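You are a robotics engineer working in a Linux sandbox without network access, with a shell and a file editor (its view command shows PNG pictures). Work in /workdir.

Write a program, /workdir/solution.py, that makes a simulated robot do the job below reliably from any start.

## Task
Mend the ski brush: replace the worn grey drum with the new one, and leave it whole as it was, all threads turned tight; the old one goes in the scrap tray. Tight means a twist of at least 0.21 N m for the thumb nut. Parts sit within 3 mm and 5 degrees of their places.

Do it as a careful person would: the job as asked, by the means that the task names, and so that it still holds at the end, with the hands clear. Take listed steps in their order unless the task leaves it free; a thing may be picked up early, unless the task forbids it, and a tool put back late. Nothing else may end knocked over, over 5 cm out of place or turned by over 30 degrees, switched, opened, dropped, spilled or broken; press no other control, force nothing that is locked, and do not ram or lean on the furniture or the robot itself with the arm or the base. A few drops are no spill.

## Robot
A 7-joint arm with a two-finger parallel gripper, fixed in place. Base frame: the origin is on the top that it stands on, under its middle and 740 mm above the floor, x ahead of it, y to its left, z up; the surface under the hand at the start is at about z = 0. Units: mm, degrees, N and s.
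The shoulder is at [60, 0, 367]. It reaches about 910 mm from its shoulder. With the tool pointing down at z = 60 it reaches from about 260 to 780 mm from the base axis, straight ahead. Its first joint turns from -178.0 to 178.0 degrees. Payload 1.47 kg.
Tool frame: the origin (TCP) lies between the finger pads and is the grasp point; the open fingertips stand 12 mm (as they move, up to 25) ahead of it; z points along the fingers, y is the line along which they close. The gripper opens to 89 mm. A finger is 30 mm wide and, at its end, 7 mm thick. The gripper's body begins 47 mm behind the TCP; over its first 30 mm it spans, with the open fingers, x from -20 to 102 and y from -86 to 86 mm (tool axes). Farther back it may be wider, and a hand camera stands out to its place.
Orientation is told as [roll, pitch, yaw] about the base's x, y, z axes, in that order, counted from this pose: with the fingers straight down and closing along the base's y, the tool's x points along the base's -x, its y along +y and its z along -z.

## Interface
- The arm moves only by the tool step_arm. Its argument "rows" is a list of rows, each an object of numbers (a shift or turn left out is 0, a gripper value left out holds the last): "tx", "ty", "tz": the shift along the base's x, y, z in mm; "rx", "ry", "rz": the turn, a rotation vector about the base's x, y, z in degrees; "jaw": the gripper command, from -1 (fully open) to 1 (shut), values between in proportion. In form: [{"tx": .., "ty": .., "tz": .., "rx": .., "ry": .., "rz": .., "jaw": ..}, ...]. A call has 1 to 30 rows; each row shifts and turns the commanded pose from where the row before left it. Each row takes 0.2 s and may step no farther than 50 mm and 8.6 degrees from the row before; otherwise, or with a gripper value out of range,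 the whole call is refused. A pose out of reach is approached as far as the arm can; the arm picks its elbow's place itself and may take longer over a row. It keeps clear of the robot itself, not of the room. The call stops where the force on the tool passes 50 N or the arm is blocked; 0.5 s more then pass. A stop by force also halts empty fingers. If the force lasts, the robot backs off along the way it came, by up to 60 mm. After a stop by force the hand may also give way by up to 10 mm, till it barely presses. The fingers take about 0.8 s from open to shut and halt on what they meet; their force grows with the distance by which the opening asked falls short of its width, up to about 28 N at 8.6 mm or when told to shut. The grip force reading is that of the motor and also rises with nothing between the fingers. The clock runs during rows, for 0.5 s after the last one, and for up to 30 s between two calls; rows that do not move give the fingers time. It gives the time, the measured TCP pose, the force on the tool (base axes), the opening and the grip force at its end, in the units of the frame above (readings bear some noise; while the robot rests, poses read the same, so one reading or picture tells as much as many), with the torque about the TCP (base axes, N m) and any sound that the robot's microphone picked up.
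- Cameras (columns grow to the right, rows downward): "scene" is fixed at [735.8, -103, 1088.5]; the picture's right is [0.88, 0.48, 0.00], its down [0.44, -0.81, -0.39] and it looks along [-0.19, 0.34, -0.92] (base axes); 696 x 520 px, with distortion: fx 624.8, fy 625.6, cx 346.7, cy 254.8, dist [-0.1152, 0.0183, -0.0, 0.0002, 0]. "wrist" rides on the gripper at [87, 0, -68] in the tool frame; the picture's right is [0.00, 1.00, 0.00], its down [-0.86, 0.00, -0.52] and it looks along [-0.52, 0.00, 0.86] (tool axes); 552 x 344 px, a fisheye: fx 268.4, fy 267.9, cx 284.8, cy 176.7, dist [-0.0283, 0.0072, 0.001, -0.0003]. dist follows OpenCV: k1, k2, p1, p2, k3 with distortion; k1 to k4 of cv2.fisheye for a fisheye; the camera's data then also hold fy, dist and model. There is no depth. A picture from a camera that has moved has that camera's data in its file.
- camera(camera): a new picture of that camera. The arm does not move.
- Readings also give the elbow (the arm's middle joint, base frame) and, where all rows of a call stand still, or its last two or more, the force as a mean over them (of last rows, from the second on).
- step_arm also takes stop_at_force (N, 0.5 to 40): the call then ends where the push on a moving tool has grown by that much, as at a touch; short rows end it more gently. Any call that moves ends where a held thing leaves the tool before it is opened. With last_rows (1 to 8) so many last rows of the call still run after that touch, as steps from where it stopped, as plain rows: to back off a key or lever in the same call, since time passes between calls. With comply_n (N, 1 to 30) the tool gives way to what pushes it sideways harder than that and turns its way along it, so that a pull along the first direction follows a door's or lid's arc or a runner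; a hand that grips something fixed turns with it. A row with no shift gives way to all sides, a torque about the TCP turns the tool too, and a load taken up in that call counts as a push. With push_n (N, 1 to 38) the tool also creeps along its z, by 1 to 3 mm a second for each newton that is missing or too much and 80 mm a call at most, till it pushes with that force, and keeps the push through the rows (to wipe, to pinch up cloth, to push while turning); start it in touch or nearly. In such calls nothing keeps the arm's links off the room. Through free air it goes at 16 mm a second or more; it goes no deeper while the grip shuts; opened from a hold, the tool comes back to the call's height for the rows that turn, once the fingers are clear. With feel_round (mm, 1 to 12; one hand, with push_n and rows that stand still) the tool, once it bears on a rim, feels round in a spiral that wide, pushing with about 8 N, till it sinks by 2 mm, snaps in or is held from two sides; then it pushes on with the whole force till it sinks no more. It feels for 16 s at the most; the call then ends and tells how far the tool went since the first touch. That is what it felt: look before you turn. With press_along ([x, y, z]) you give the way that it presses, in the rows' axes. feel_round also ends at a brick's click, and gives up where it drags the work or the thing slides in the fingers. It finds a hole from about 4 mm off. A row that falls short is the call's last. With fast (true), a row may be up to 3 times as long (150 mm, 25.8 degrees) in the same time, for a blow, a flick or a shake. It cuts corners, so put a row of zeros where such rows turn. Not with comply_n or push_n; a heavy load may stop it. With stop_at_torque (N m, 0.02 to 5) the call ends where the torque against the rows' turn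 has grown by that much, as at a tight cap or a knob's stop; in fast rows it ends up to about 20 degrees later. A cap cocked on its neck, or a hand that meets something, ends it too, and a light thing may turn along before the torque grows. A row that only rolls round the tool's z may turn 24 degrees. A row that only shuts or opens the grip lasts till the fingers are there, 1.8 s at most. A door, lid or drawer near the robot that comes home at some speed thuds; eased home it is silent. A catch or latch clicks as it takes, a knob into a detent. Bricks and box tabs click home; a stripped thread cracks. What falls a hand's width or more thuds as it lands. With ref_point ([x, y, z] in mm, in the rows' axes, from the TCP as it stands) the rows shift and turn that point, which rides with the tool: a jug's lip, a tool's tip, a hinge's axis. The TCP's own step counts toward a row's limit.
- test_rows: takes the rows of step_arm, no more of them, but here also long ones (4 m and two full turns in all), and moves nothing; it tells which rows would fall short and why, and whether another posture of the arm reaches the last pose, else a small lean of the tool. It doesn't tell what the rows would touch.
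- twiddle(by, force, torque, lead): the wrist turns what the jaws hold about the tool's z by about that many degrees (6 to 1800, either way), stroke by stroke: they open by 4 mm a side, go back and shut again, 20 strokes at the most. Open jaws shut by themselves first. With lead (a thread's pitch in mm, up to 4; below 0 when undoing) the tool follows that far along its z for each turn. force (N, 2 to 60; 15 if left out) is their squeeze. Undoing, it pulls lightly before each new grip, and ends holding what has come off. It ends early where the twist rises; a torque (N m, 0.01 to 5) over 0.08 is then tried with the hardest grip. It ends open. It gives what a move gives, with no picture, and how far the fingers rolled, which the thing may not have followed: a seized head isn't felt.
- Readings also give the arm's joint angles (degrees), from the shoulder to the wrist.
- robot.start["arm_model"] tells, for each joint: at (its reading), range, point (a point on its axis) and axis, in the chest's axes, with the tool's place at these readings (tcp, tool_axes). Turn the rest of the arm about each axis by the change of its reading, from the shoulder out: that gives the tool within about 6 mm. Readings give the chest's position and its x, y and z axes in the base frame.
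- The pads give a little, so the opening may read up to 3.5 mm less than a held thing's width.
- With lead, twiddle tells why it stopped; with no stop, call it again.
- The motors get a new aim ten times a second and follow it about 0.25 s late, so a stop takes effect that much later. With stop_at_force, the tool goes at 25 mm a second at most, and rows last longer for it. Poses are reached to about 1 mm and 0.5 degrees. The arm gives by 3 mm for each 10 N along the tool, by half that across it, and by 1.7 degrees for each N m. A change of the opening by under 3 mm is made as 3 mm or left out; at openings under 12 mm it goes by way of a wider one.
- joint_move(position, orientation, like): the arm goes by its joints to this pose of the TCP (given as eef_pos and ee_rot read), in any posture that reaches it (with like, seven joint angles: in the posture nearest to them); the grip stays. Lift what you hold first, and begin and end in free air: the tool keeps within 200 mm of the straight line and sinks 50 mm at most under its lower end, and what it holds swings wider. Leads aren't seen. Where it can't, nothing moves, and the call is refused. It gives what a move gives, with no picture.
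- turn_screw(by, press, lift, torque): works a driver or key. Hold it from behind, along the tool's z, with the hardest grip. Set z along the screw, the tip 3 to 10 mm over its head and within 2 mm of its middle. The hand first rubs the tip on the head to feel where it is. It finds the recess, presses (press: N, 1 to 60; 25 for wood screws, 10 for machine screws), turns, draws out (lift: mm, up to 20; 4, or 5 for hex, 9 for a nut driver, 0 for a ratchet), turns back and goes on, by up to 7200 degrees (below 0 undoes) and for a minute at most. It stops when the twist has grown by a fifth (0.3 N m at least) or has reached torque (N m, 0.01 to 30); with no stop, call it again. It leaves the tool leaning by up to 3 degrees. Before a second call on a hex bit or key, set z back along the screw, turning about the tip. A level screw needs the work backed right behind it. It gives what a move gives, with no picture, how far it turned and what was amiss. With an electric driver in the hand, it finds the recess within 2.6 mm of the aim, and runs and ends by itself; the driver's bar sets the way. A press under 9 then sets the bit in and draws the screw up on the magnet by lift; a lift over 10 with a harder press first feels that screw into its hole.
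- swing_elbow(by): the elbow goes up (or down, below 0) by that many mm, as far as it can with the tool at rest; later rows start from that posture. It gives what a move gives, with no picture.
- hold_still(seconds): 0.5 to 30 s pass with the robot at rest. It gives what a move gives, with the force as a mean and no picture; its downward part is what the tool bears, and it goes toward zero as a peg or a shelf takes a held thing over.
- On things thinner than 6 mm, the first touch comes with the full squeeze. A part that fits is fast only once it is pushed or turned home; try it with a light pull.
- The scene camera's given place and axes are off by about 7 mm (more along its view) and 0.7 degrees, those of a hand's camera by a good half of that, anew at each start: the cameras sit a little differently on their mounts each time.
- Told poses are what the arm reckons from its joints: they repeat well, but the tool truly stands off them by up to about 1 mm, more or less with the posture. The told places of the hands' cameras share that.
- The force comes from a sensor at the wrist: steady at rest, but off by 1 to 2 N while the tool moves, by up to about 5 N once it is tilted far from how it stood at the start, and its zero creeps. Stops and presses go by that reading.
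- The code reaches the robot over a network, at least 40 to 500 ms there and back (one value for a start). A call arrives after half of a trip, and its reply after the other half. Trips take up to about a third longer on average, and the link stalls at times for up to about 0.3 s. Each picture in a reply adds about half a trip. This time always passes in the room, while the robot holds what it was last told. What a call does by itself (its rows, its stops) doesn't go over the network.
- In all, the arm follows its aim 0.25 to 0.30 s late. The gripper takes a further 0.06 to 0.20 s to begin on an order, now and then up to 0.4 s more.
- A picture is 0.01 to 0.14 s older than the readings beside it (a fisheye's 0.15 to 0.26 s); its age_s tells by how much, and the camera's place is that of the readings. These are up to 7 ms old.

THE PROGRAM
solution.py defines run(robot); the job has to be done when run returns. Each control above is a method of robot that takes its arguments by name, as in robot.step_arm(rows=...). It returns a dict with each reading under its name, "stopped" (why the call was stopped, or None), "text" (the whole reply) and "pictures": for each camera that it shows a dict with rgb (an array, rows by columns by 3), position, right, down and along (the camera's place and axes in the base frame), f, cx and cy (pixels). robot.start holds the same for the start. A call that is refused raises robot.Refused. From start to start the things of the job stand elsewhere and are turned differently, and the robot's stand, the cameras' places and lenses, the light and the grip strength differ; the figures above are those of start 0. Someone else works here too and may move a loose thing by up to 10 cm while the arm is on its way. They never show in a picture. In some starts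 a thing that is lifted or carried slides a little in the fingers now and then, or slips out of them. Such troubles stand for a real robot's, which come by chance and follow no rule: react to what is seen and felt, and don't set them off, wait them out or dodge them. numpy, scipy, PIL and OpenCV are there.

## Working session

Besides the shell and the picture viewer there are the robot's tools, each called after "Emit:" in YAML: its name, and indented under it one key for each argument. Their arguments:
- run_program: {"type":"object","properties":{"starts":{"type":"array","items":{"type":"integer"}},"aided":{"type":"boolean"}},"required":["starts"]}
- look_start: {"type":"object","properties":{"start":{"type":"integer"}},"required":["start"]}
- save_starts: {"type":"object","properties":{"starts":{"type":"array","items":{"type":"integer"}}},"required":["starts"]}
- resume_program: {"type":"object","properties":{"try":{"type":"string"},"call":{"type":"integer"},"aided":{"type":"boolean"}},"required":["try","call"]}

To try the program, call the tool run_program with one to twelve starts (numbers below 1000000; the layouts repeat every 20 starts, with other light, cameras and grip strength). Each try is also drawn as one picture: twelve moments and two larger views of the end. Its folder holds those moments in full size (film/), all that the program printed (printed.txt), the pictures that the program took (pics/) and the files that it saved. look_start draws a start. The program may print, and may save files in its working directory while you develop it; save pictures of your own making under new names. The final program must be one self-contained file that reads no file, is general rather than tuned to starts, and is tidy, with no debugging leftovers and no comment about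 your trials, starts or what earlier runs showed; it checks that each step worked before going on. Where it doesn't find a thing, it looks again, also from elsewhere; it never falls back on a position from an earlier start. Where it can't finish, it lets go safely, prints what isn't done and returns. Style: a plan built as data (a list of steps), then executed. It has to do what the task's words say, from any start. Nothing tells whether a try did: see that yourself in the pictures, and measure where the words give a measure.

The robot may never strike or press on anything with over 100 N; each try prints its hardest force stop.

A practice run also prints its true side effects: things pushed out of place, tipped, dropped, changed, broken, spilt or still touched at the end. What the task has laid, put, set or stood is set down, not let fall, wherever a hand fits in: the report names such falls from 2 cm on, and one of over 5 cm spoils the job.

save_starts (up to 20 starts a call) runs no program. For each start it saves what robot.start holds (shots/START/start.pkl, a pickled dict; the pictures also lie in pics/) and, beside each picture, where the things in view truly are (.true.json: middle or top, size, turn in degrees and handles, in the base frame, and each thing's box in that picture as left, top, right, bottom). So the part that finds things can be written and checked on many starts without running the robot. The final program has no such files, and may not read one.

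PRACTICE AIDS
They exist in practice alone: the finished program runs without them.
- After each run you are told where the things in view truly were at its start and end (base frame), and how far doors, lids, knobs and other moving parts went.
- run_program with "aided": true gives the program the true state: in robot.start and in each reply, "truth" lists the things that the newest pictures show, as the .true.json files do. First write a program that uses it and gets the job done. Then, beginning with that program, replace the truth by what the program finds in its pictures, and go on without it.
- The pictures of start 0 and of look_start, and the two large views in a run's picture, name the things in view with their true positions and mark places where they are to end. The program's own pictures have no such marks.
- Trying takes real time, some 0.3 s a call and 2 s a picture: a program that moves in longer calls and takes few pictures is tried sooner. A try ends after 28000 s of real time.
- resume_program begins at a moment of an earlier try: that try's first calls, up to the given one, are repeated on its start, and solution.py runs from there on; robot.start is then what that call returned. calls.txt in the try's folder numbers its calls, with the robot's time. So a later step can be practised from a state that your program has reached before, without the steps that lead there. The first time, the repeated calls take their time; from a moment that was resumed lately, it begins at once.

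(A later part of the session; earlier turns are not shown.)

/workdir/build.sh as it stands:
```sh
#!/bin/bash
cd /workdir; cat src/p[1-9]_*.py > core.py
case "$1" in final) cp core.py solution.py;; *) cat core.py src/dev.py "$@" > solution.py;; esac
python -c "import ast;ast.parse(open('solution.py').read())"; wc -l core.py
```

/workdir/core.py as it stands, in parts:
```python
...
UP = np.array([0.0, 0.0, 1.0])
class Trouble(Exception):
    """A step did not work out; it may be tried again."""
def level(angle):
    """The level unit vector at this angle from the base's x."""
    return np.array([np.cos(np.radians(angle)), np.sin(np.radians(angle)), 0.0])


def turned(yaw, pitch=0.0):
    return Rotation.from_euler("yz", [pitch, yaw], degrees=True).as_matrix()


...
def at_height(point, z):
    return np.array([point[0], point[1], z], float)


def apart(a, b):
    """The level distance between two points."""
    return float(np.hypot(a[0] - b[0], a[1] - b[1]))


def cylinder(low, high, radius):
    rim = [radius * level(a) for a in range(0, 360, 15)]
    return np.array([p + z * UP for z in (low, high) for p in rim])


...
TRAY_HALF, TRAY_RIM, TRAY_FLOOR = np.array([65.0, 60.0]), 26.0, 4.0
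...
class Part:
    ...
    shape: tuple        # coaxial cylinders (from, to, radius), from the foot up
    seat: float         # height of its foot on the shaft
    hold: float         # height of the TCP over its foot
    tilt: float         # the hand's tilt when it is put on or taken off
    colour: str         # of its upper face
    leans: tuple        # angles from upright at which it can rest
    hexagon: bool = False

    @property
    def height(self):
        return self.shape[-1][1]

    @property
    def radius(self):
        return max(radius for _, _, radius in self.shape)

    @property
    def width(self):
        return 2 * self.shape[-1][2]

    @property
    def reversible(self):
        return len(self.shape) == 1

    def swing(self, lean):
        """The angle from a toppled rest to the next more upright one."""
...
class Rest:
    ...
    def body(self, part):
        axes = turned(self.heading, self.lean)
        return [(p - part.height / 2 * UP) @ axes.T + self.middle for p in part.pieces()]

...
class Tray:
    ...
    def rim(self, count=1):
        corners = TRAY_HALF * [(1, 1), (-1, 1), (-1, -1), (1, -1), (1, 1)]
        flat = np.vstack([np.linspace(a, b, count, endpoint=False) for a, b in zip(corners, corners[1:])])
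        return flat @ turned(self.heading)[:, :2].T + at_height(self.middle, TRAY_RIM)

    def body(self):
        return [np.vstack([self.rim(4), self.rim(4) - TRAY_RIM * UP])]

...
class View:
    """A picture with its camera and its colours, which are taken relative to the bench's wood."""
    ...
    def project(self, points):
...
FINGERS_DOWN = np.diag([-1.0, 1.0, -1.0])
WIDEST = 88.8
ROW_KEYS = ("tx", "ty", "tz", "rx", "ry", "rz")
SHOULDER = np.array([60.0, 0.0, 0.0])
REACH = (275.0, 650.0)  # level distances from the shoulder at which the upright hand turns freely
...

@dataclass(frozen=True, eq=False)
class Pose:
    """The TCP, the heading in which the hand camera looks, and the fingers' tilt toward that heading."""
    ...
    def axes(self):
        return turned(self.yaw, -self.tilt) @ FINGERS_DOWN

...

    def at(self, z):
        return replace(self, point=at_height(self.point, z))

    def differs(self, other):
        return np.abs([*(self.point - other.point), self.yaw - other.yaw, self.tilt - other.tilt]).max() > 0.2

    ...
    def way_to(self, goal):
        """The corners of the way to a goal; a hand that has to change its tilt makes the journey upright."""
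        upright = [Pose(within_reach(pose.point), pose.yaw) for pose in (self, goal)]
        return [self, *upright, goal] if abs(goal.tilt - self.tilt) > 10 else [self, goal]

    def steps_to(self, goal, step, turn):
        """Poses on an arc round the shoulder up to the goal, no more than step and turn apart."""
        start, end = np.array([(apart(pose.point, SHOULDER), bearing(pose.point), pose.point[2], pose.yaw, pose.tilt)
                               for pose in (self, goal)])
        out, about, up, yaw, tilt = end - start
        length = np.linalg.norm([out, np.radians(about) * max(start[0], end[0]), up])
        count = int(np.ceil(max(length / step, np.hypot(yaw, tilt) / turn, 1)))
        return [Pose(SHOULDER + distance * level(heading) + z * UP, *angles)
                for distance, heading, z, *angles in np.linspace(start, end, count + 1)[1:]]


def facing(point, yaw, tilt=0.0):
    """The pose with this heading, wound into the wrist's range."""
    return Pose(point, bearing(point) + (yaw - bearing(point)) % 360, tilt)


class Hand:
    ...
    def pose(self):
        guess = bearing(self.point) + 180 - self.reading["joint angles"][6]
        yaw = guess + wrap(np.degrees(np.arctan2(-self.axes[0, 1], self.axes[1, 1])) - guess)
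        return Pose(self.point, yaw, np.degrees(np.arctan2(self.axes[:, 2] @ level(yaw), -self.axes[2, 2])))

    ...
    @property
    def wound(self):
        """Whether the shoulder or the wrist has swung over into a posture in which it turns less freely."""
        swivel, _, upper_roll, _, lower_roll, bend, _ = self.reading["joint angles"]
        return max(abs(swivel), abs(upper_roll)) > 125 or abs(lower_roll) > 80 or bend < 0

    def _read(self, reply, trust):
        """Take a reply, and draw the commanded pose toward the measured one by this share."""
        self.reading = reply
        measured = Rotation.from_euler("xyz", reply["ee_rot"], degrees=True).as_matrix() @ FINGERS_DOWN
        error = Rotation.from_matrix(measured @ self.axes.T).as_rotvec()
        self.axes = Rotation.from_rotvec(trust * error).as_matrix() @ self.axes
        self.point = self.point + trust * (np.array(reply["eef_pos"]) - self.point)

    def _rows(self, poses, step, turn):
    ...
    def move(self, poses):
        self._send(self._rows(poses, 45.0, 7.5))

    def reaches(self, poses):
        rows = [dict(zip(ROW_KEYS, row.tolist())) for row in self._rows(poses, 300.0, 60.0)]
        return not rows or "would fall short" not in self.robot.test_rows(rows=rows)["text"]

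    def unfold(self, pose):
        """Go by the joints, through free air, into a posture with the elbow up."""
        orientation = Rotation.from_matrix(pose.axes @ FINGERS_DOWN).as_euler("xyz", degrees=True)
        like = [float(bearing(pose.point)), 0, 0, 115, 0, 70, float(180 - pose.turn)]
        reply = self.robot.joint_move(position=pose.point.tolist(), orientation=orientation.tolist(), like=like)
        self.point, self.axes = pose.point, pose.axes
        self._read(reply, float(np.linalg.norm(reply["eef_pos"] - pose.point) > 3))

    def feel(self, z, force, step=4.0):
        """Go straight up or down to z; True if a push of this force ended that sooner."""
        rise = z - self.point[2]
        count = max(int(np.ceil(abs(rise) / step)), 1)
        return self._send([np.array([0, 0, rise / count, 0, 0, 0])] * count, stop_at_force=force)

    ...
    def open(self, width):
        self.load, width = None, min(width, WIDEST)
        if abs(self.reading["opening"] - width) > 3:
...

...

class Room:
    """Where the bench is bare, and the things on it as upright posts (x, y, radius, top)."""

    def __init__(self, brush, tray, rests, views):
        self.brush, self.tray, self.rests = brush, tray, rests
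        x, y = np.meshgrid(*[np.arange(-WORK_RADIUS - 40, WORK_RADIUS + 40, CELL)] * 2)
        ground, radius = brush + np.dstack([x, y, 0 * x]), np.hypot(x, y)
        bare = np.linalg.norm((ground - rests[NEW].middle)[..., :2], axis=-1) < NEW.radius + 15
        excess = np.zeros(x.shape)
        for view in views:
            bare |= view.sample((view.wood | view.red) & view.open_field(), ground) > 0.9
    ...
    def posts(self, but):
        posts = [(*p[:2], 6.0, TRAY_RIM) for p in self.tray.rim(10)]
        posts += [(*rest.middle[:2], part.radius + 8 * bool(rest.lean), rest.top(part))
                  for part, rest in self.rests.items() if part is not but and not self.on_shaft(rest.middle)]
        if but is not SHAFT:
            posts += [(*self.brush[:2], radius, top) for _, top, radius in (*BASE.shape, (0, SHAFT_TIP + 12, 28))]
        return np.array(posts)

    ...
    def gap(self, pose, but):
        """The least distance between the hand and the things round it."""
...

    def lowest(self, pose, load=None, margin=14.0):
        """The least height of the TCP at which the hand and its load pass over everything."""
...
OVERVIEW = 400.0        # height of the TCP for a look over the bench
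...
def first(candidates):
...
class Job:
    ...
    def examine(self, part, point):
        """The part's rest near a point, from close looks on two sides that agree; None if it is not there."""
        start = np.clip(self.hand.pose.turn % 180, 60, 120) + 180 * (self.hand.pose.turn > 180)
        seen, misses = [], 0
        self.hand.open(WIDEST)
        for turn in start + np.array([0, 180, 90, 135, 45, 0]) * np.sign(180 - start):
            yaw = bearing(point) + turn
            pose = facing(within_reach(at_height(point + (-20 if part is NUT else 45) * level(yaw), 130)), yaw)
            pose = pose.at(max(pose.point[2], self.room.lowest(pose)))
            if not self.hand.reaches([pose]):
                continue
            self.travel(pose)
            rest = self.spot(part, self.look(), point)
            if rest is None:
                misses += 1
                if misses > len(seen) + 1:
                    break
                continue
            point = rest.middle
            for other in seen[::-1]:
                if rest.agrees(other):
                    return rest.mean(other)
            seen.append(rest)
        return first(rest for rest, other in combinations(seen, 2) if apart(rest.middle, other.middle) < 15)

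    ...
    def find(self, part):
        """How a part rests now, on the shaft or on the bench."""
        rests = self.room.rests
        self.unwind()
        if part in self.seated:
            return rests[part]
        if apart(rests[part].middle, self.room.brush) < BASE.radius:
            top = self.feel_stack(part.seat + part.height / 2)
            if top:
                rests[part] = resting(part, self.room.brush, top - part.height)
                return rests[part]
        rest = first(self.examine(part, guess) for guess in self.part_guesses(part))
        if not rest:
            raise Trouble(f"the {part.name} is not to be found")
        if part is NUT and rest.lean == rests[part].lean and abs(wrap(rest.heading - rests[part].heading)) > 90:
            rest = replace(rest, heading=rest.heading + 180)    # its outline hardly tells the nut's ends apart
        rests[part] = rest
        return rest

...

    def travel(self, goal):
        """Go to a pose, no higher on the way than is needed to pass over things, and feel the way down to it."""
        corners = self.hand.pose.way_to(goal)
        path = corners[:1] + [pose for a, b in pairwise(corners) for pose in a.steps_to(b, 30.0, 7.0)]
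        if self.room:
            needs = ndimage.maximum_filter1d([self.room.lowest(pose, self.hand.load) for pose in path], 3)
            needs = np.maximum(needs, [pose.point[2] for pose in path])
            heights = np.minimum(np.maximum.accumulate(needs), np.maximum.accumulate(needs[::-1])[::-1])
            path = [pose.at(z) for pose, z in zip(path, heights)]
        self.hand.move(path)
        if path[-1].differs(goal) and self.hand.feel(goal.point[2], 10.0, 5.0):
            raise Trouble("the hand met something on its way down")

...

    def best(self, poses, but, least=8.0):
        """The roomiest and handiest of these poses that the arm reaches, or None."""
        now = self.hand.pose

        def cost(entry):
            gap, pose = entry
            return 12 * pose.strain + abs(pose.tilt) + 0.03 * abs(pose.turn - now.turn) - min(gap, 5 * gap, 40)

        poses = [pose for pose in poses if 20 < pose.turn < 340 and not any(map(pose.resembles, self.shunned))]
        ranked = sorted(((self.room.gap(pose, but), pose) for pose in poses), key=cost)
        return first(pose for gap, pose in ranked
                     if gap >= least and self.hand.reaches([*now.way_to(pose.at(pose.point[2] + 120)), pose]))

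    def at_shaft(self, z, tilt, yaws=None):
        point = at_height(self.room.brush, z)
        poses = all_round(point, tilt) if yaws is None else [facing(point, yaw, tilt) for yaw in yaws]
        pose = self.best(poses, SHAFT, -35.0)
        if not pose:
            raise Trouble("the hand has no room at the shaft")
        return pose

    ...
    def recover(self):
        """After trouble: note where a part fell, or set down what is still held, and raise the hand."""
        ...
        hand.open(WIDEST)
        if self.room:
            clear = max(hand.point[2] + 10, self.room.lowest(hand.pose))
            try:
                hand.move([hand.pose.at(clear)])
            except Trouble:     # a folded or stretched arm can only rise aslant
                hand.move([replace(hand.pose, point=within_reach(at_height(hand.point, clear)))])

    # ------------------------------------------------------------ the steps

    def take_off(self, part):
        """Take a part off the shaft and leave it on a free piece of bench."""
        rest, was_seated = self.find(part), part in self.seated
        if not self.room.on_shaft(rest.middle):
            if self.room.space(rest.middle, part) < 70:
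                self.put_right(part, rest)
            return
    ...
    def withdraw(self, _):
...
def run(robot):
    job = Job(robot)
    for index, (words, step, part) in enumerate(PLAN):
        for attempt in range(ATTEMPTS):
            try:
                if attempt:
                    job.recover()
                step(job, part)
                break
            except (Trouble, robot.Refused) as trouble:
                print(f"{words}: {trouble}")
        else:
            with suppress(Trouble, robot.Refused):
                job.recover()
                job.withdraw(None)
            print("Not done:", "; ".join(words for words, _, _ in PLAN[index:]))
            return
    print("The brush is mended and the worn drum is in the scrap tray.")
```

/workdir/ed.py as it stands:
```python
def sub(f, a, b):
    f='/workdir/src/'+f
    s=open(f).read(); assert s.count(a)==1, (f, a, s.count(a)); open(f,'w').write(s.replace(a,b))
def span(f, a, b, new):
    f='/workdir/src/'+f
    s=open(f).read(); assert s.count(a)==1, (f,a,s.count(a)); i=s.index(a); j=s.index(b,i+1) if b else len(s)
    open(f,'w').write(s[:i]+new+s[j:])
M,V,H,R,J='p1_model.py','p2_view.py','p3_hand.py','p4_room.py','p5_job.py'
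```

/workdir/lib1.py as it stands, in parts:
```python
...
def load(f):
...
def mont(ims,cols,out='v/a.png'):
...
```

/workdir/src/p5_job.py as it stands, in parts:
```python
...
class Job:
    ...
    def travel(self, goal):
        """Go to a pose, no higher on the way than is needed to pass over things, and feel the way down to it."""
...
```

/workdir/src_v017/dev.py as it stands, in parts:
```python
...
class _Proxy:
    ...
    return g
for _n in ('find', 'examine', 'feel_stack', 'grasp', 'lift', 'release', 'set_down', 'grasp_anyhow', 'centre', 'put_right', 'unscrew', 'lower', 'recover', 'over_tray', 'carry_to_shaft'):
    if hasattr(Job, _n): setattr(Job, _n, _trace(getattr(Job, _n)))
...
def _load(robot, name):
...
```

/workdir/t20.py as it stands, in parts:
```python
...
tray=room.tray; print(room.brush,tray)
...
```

View /workdir/v/a.png

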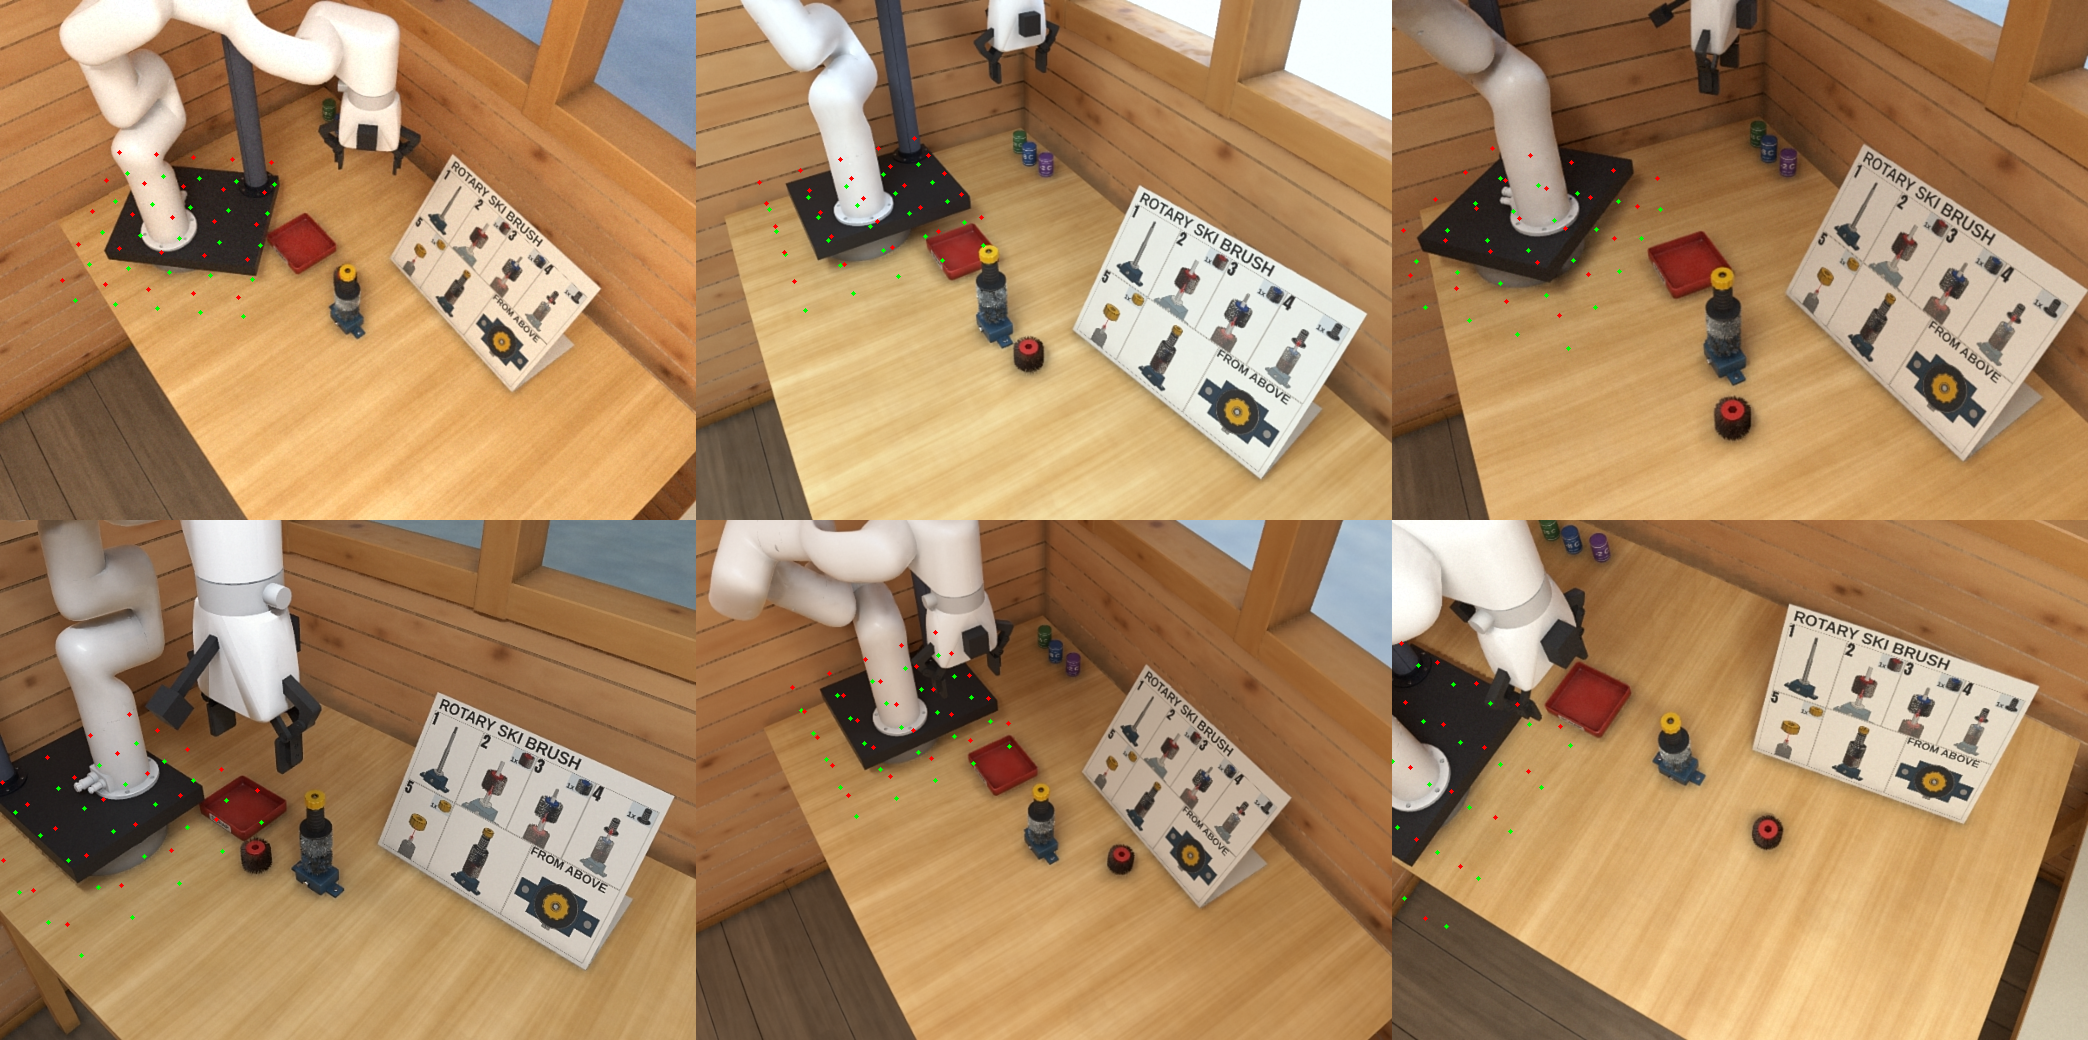

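```bash
cd /workdir && cat > t22.py <<'E'
from lib1 import *
V={k:View(pickle.load(open(f'shots/{k}/start.pkl','rb'))['pictures']['scene']) for k in (19,7,5,17,3,0)}
pts={'fr':{19:(106,248),7:(122,248),5:(159,270),17:(202,267),3:(168,239)},
 'fl':{19:(256,264),7:(274,198),5:(241,160),3:(301,181)},
 'rr':{7:(91,182),5:(27,235),17:(76,348),3:(125,167)},
 'mast':{19:(256,188),7:(213,154),0:(18,150),17:(8,258)}}
for n,d in pts.items():
    r=optimize.least_squares(lambda p:np.concatenate([V[k].project(p)-q for k,q in d.items()]),[0,0,50.]);print(n,r.x,np.abs(r.fun).max().round(1))
ims=[]
for k,v in V.items():
    im=v.rgb.astype(np.uint8).copy()
    for z in (100,80):
        P=v.project(np.array([(x,y,z) for x,y in ((125,-150),(125,225),(-190,225),(-190,-150))],float))
        cv2.polylines(im,[P.astype(np.int32)],True,(0,255,0),1)
    ims.append(im[100:400,:350])
mont([cv2.resize(i,None,fx=1.6,fy=1.6) for i in ims],3)
E
python t22.py
```

```text
fr [ 132.99 -126.46   93.39] 7.6
fl [128.72 216.96  92.3 ] 4.1
rr [-132.17 -134.03  104.12] 3.5
mast [-103.73  160.7   104.83] 8.8
```

```bash
cd /workdir && cat > src/x_try.py <<'E'


def run(robot):
    job = _load(_Proxy(robot), '/workdir/runs/021_start54/state10.pkl')
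    job.hand._read(robot.start, 1.0)
    rb = job.robot
    print(robot.start['joint angles'], robot.start['elbow'])
    for k in range(6):
        r = rb.swing_elbow(by=-50); print('swing', r['time_s'], r['eef_pos'], r['joint angles'], r['elbow'], r['stopped'])
        job.hand._read(r, 0.0)
        try:
            job.hand.move([job.hand.pose.at(400)]); print('rise ok', job.hand.reading['joint angles'], job.hand.reading['elbow']); break
        except Trouble as e: print('rise', e, job.hand.reading['joint angles'], job.hand.point, job.hand.reading['elbow'])
    job.travel(facing(job.room.brush + 400 * UP, 200)); print(job.hand.reading['joint angles'], job.hand.reading['elbow'])
    r = rb.swing_elbow(by=300); print('swing', r['time_s'], r['eef_pos'], r['joint angles'], r['elbow'], r['stopped'])
E
./build.sh src/x_try.py
```

```text
1228 core.py
```

Emit:
resume_program:
  try: "021_start54"
  call: 359
  aided: true

```text
start 54: the program ran to its end; ended at 645 s after 14 calls; force stops 0; side effects: none; picture: runs/022_start54/film.png
truly, at the start (base frame, mm): new drum middle [586.0, 73.0, 21.0], turned 89.0 degrees; white nylon drum middle [480.0, 220.0, 103.0], turned 0.0 degrees; brush grip middle [480.0, 220.0, 150.0], turned 0.0 degrees; thumb nut middle [480.0, 220.0, 185.0], turned 0.0 degrees; worn grey drum middle [480.0, 220.0, 61.0], turned 0.0 degrees; roto scrap top [250.0, 260.0, 4.0], turned 0.0 degrees
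truly, at the end (base frame, mm): new drum middle [480.0, 220.0, 61.0], turned 120.0 degrees; white nylon drum middle [480.0, 220.0, 103.0], turned 0.0 degrees; brush grip middle [481.0, 220.0, 150.0], turned -1.0 degrees; thumb nut middle [480.0, 220.0, 185.0], turned -69.0 degrees; worn grey drum middle [249.0, 258.0, 25.0], turned 22.0 degrees; roto scrap top [250.0, 260.0, 4.0], turned 0.0 degrees; leaflet middle [618.0, 491.0, 133.0], turned -9.0 degrees
[175.4, 33.1, -109.1, 154.6, 44.5, 47.1, 65.4] [-80.9, 60.9, 621.8]
swing 631.0 [212.2, 285.1, 182.3] [175.2, 33.0, -109.0, 154.5, 44.4, 47.1, 65.4] [-80.9, 61.9, 622.1] None
rise the arm did not get there: out of reach [175.2, 33.0, -109.0, 154.5, 44.4, 47.1, 65.4] [212.2 285.  182.3] [-80.9, 61.9, 622.1]
swing 632.8 [212.2, 285.0, 182.3] [175.2, 33.0, -109.0, 154.5, 44.4, 47.1, 65.4] [-80.9, 61.9, 622.1] None
rise the arm did not get there: out of reach [175.2, 33.0, -109.0, 154.5, 44.4, 47.1, 65.4] [212.2 285.  182.3] [-80.9, 61.9, 622.1]
swing 634.6 [212.2, 285.0, 182.3] [175.2, 33.0, -109.0, 154.5, 44.4, 47.1, 65.4] [-80.9, 61.9, 622.1] None
rise the arm did not get there: out of reach [175.2, 33.0, -109.0, 154.5, 44.4, 47.1, 65.4] [212.2 285.  182.3] [-80.9, 61.9, 622.1]
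swing 636.5 [212.2, 285.0, 182.3] [175.2, 33.0, -109.0, 154.5, 44.4, 47.1, 65.4] [-80.9, 61.9, 622.1] None
rise the arm did not get there: out of reach [175.2, 33.0, -109.0, 154.5, 44.4, 47.1, 65.4] [212.2 285.  182.3] [-80.9, 61.9, 622.1]
swing 638.3 [212.2, 285.0, 182.3] [175.2, 33.0, -109.0, 154.5, 44.4, 47.1, 65.4] [-80.9, 61.9, 622.1] None
rise the arm did not get there: out of reach [175.2, 33.0, -109.0, 154.5, 44.4, 47.1, 65.4] [212.2 285.  182.3] [-80.9, 61.9, 622.1]
swing 640.1 [212.2, 285.0, 182.3] [175.2, 33.0, -109.0, 154.5, 44.4, 47.1, 65.4] [-80.9, 61.9, 622.1] None
rise the arm did not get there: out of reach [175.2, 33.0, -109.0, 154.5, 44.4, 47.1, 65.4] [212.2 285.  182.3] [-80.9, 61.9, 622.1]
[141.8, 2.5, -115.4, 106.0, 2.4, 75.1, 5.9] [96.9, 31.1, 661.2]
swing 645.1 [480.1, 219.4, 400.3] [141.8, 2.5, -115.5, 106.0, 2.5, 75.1, 5.8] [96.9, 31.1, 661.2] None
```

```bash
cd /workdir && cat > t23.py <<'E'
from lib1 import *
rows=[]
for f in glob.glob('/workdir/runs/0[12][0-9]_start*/log.txt'):
    for l in open(f):
        m=re.search(r't [\d.]+ \[(.*?)\] \[(.*?)\] F .* J \[(.*?)\]',l)
        if m:
            p=np.array(eval(m[1]));r=eval(m[2]);J=eval(m[3])
            A=Rotation.from_euler('xyz',r,degrees=True).as_matrix()@FINGERS_DOWN
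            rows.append((np.linalg.norm(p-247*A[:,2]-[60,0,367]),J[3],J[5],-r[1]))
R=np.array(rows)
for lo in list(range(180,300,10))+list(range(600,740,10)):
    s=R[(R[:,0]>=lo)&(R[:,0]<lo+10)]
    if len(s): print(lo,len(s),'J4',s[:,1].min(),np.median(s[:,1]),s[:,1].max(),'J6',s[:,2].min(),s[:,2].max())
E
python t23.py
```

```text
180 9 J4 161.0 176.0 177.0 J6 24.0 35.0
190 4 J4 160.0 172.0 172.0 J6 26.0 39.0
200 11 J4 159.0 180.0 181.0 J6 12.0 40.0
210 8 J4 177.0 180.0 180.0 J6 2.0 35.0
220 9 J4 169.0 174.0 179.0 J6 -9.0 92.0
230 18 J4 168.0 172.0 176.0 J6 -43.0 100.0
240 83 J4 166.0 173.0 175.0 J6 -10.0 79.0
250 91 J4 145.0 171.0 173.0 J6 -44.0 109.0
260 123 J4 144.0 168.0 171.0 J6 -45.0 92.0
270 219 J4 149.0 168.0 169.0 J6 -93.0 90.0
280 214 J4 156.0 165.0 167.0 J6 -26.0 103.0
290 302 J4 148.0 164.0 165.0 J6 -31.0 101.0
600 188 J4 86.0 91.0 95.0 J6 46.0 109.0
610 114 J4 84.0 88.0 92.0 J6 38.0 95.0
620 108 J4 75.0 84.0 89.0 J6 42.0 115.0
630 82 J4 78.0 81.0 85.0 J6 50.0 104.0
640 104 J4 68.0 78.0 81.0 J6 48.0 111.0
650 140 J4 63.0 73.0 78.0 J6 50.0 122.0
660 105 J4 64.0 71.0 73.0 J6 56.0 103.0
670 80 J4 58.0 64.0 70.0 J6 50.0 104.0
680 38 J4 50.0 59.0 64.0 J6 61.0 108.0
690 47 J4 -4.0 50.0 56.0 J6 58.0 128.0
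700 61 J4 4.0 44.0 54.0 J6 57.0 122.0
710 28 J4 14.0 35.5 47.0 J6 59.0 117.0
720 3 J4 29.0 29.0 35.0 J6 80.0 82.0
```

```bash
cd /workdir && python - <<'E'
from ed import *
span(H,'SHOULDER = np.array','@dataclass(frozen=True, eq=False)','''SHOULDER = np.array([60.0, 0.0, 367.0])
WRIST = 247.0           # how far the wrist lies behind the TCP
ARM = 688.0             # the wrist's greatest distance from the shoulder that leaves the elbow bent
REACH = (275.0, 650.0)  # level distances from the shoulder at which the upright hand turns freely


def bearing(point):
    """The heading of a point from the shoulder."""
    return np.degrees(np.arctan2(point[1] - SHOULDER[1], point[0] - SHOULDER[0]))


def from_shoulder(distance, heading, z):
    return at_height(SHOULDER + distance * level(heading), z)


def within_reach(point):
    return from_shoulder(np.clip(apart(point, SHOULDER), *REACH), bearing(point), point[2])


''')
sub(H,'''    def at(self, z):
        return replace(self, point=at_height(self.point, z))
''','''    @property
    def overreach(self):
        return max(np.linalg.norm(self.point - WRIST * self.axes[:, 2] - SHOULDER) - ARM, 0.0)

    def drawn_in(self):
        return replace(self, point=self.point - self.overreach * level(bearing(self.point)))

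    def at(self, z):
        return replace(self, point=at_height(self.point, z))
''')
sub(H,'''        return [Pose(SHOULDER + distance * level(heading) + z * UP, *angles)
                for distance, heading, z, *angles in np.linspace(start, end, count + 1)[1:]]
''','''        return [Pose(from_shoulder(*row[:3]), *row[3:]) for row in np.linspace(start, end, count + 1)[1:]]
''')
span(H,'    def wound(self):','    def _read(','''    def wound(self):
        """Whether the shoulder or the wrist has swung over into a posture in which it turns less freely."""
        swivel, _, upper_roll, _, lower_roll, bend, _ = self.reading["joint angles"]
        return abs(swivel - bearing(self.point)) > 60 or abs(upper_roll) > 100 or abs(lower_roll) > 80 or bend < 0

''')
sub(H,'''    def reaches(self, poses):
        rows = [dict(zip(ROW_KEYS, row.tolist())) for row in self._rows(poses, 300.0, 60.0)]
''','''    def reaches(self, poses):
        few = poses[::-(len(poses) // 16 + 1)][::-1]
        rows = [dict(zip(ROW_KEYS, row.tolist())) for row in self._rows(few, 300.0, 60.0)]
''')
# the robot's own plate
sub(M,'''def cylinder(low, high, radius):''','''def rectangle(half, count):
    """Points round the edge of a rectangle with these half sides, count to a side."""
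    corners = np.multiply(half, [(1, 1), (-1, 1), (-1, -1), (1, -1), (1, 1)])
    return np.vstack([np.linspace(a, b, count, endpoint=False) for a, b in pairwise(corners)])


def cylinder(low, high, radius):''')
span(M,'        corners = TRAY_HALF * [(1, 1)','    def body(self):\n        return [np.vstack([self.rim','''        return rectangle(TRAY_HALF, count) @ turned(self.heading)[:, :2].T + at_height(self.middle, TRAY_RIM)

''')
sub(R,'''

class Room:''','''
# The edge of the robot's own plate, which overhangs the bench, as posts (x, y, radius, top).
PLATE = [(x, y + 44, 12.0, 104.0) for x, y in rectangle((123.0, 166.0), 20)]


class Room:''')
sub(R,'''        posts = [(*p[:2], 6.0, TRAY_RIM) for p in self.tray.rim(10)]
''','''        posts = PLATE + [(*p[:2], 6.0, TRAY_RIM) for p in self.tray.rim(10)]
''')
span(J,'    def travel(self, goal):','    def best(','''    def route(self, goal):
        """The poses on the way to a point over the goal, no higher than is needed to pass over things."""
        corners = self.hand.pose.way_to(goal)
        path = corners[:1] + [pose.drawn_in() for a, b in pairwise(corners) for pose in a.steps_to(b, 30.0, 7.0)]
        if not self.room:
            return path
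        needs = ndimage.maximum_filter1d([self.room.lowest(pose, self.hand.load) for pose in path], 3)
        needs = np.maximum(needs, [pose.point[2] for pose in path])
        heights = np.minimum(np.maximum.accumulate(needs), np.maximum.accumulate(needs[::-1])[::-1])
        return [pose.at(z) for pose, z in zip(path, heights)]

    def can_go(self, goal):
        return self.hand.reaches([*self.route(goal), goal])

    def travel(self, goal):
        """Go to a pose, by way of a fresh posture if the joints would run out, and feel the way down to it."""
        if self.room and not self.can_go(goal):
            self.unwind()
        path = self.route(goal)
        self.hand.move(path)
        if path[-1].differs(goal) and self.hand.feel(goal.point[2], 10.0, 5.0):
            raise Trouble("the hand met something on its way down")

    def unwind(self):
        """Bring the arm back to its usual posture, high over the brush."""
        heading = bearing(self.room.brush)
        for beyond in (0, 80, -70):
            pose, point = self.hand.pose, self.room.brush + beyond * level(heading) + OVERVIEW * UP
            with suppress(Trouble, self.robot.Refused):
                self.hand.move(self.route(Pose(point, heading + pose.turn, pose.tilt)))
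                self.hand.unfold(Pose(point, heading + 180))
                return

''')
span(J,'        poses = [pose for pose in poses if 20 < pose.turn','    def at_shaft(','''        poses = [pose for pose in poses
                 if 20 < pose.turn < 340 and not pose.overreach and not any(map(pose.resembles, self.shunned))]
        ranked = sorted(((self.room.gap(pose, but), pose) for pose in poses), key=cost)
        return first(pose for gap, pose in ranked if gap >= least and self.can_go(pose))

''')
sub(J,'''        rests = self.room.rests
        self.unwind()
''','''        rests = self.room.rests
        if self.hand.wound:
            self.unwind()
''')
sub(J,'if not self.hand.reaches([pose]):','if not self.can_go(pose):')
span(J,'''        if self.room:
            clear = max(hand.point[2] + 10''','    # ------------------------------------------------------------ the steps','''        if self.room:
            with suppress(Trouble):
                hand.move([hand.pose.at(max(hand.point[2] + 10, self.room.lowest(hand.pose)))])

''')
sub(J,'''        self.hand.open(WIDEST)
        self.travel(replace(self.hand.pose, tilt=0.0).at(OVERVIEW))
''','''        """Leave the hand empty and high over the bench."""
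        if self.hand.holding:
            self.hand.feel(0.0, 5.0)
        self.hand.open(WIDEST)
        self.travel(Pose(within_reach(at_height(self.hand.point, OVERVIEW)), self.hand.pose.yaw))
''')
sub(J,'''            with suppress(Trouble, robot.Refused):
                job.recover()
                job.withdraw(None)
''','''            with suppress(Trouble, robot.Refused):
                job.recover()
            with suppress(Trouble, robot.Refused):
                job.withdraw(None)
''')
E
sed -i "s/for _n in ('find', 'examine',/for _n in ('unwind', 'find', 'examine',/" src/dev.py
./build.sh; python t20.py 021_start59 250; python t20.py 021_start67 80;  python t20.py 021_start57 80; awk 'length>120' core.py
```

```text
1261 core.py
[184.44 424.24   0.  ] Tray(middle=array([ -9.04, 289.14,   0.  ]), heading=np.float64(45.86868708292072))
42 [(60, -24), (70, -22), (80, -17), (90, -10), (100, -2), (110, -10), (120, -15), (130, -15), (140, -11), (150, -4), (160, -27), (170, -23), (180, 0), (190, 5), (200, 4), (210, 3), (220, 4), (230, 1), (240, -7), (250, -15), (260, -20), (270, -23), (280, -24), (290, -35), (300, -59)]
0 [(60, -16), (70, -18), (80, -18), (90, -16), (100, -13), (110, -8), (120, -1), (130, 7), (140, 7), (150, 9), (160, 11), (170, 14), (180, 13), (190, 11), (200, 10), (210, 2), (220, -6), (230, -12), (240, -16), (250, -18), (260, -18), (270, -16), (280, -13), (290, -8), (300, -1)]
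(400, 640, 3)
[430.18 119.51   0.  ] Tray(middle=array([198.23, 161.91,   0.  ]), heading=np.float64(179.79987522377314))
42 [(60, -9), (70, 0), (80, 9), (90, 5), (100, 2), (110, -3), (120, -10), (130, -4), (140, -1), (150, 0), (160, 2), (170, 5), (180, 8), (190, 2), (200, -9), (210, -15), (220, -22), (230, -26), (240, -25), (250, -25), (260, -39), (270, -67), (280, -83), (290, -81), (300, -81)]
0 [(60, -18), (70, -14), (80, -7), (90, 0), (100, 9), (110, 8), (120, 7), (130, 7), (140, 7), (150, 7), (160, 9), (170, 1), (180, -6), (190, -14), (200, -16), (210, -21), (220, -22), (230, -19), (240, -18), (250, -14), (260, -7), (270, 0), (280, 0), (290, 6), (300, 7)]
(400, 640, 3)
[ 169.59 -379.6     0.  ] Tray(middle=array([ 204.35, -146.63,    0.  ]), heading=np.float64(90.4110720587634))
42 [(60, -19), (70, -14), (80, -11), (90, -17), (100, -17), (110, -16), (120, -13), (130, -10), (140, -2), (150, -1), (160, 1), (170, 3), (180, 6), (190, 8), (200, 6), (210, 4), (220, 3), (230, 3), (240, 4), (250, 5), (260, 8), (270, 7), (280, 4), (290, 1), (300, -7)]
0 [(60, 11), (70, 11), (80, 12), (90, 4), (100, -4), (110, -10), (120, -13), (130, -8), (140, 2), (150, 8), (160, 8), (170, 10), (180, 13), (190, 14), (200, 12), (210, 11), (220, 10), (230, 10), (240, 11), (250, 11), (260, 12), (270, 4), (280, -4), (290, -10), (300, -13)]
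(400, 640, 3)
```

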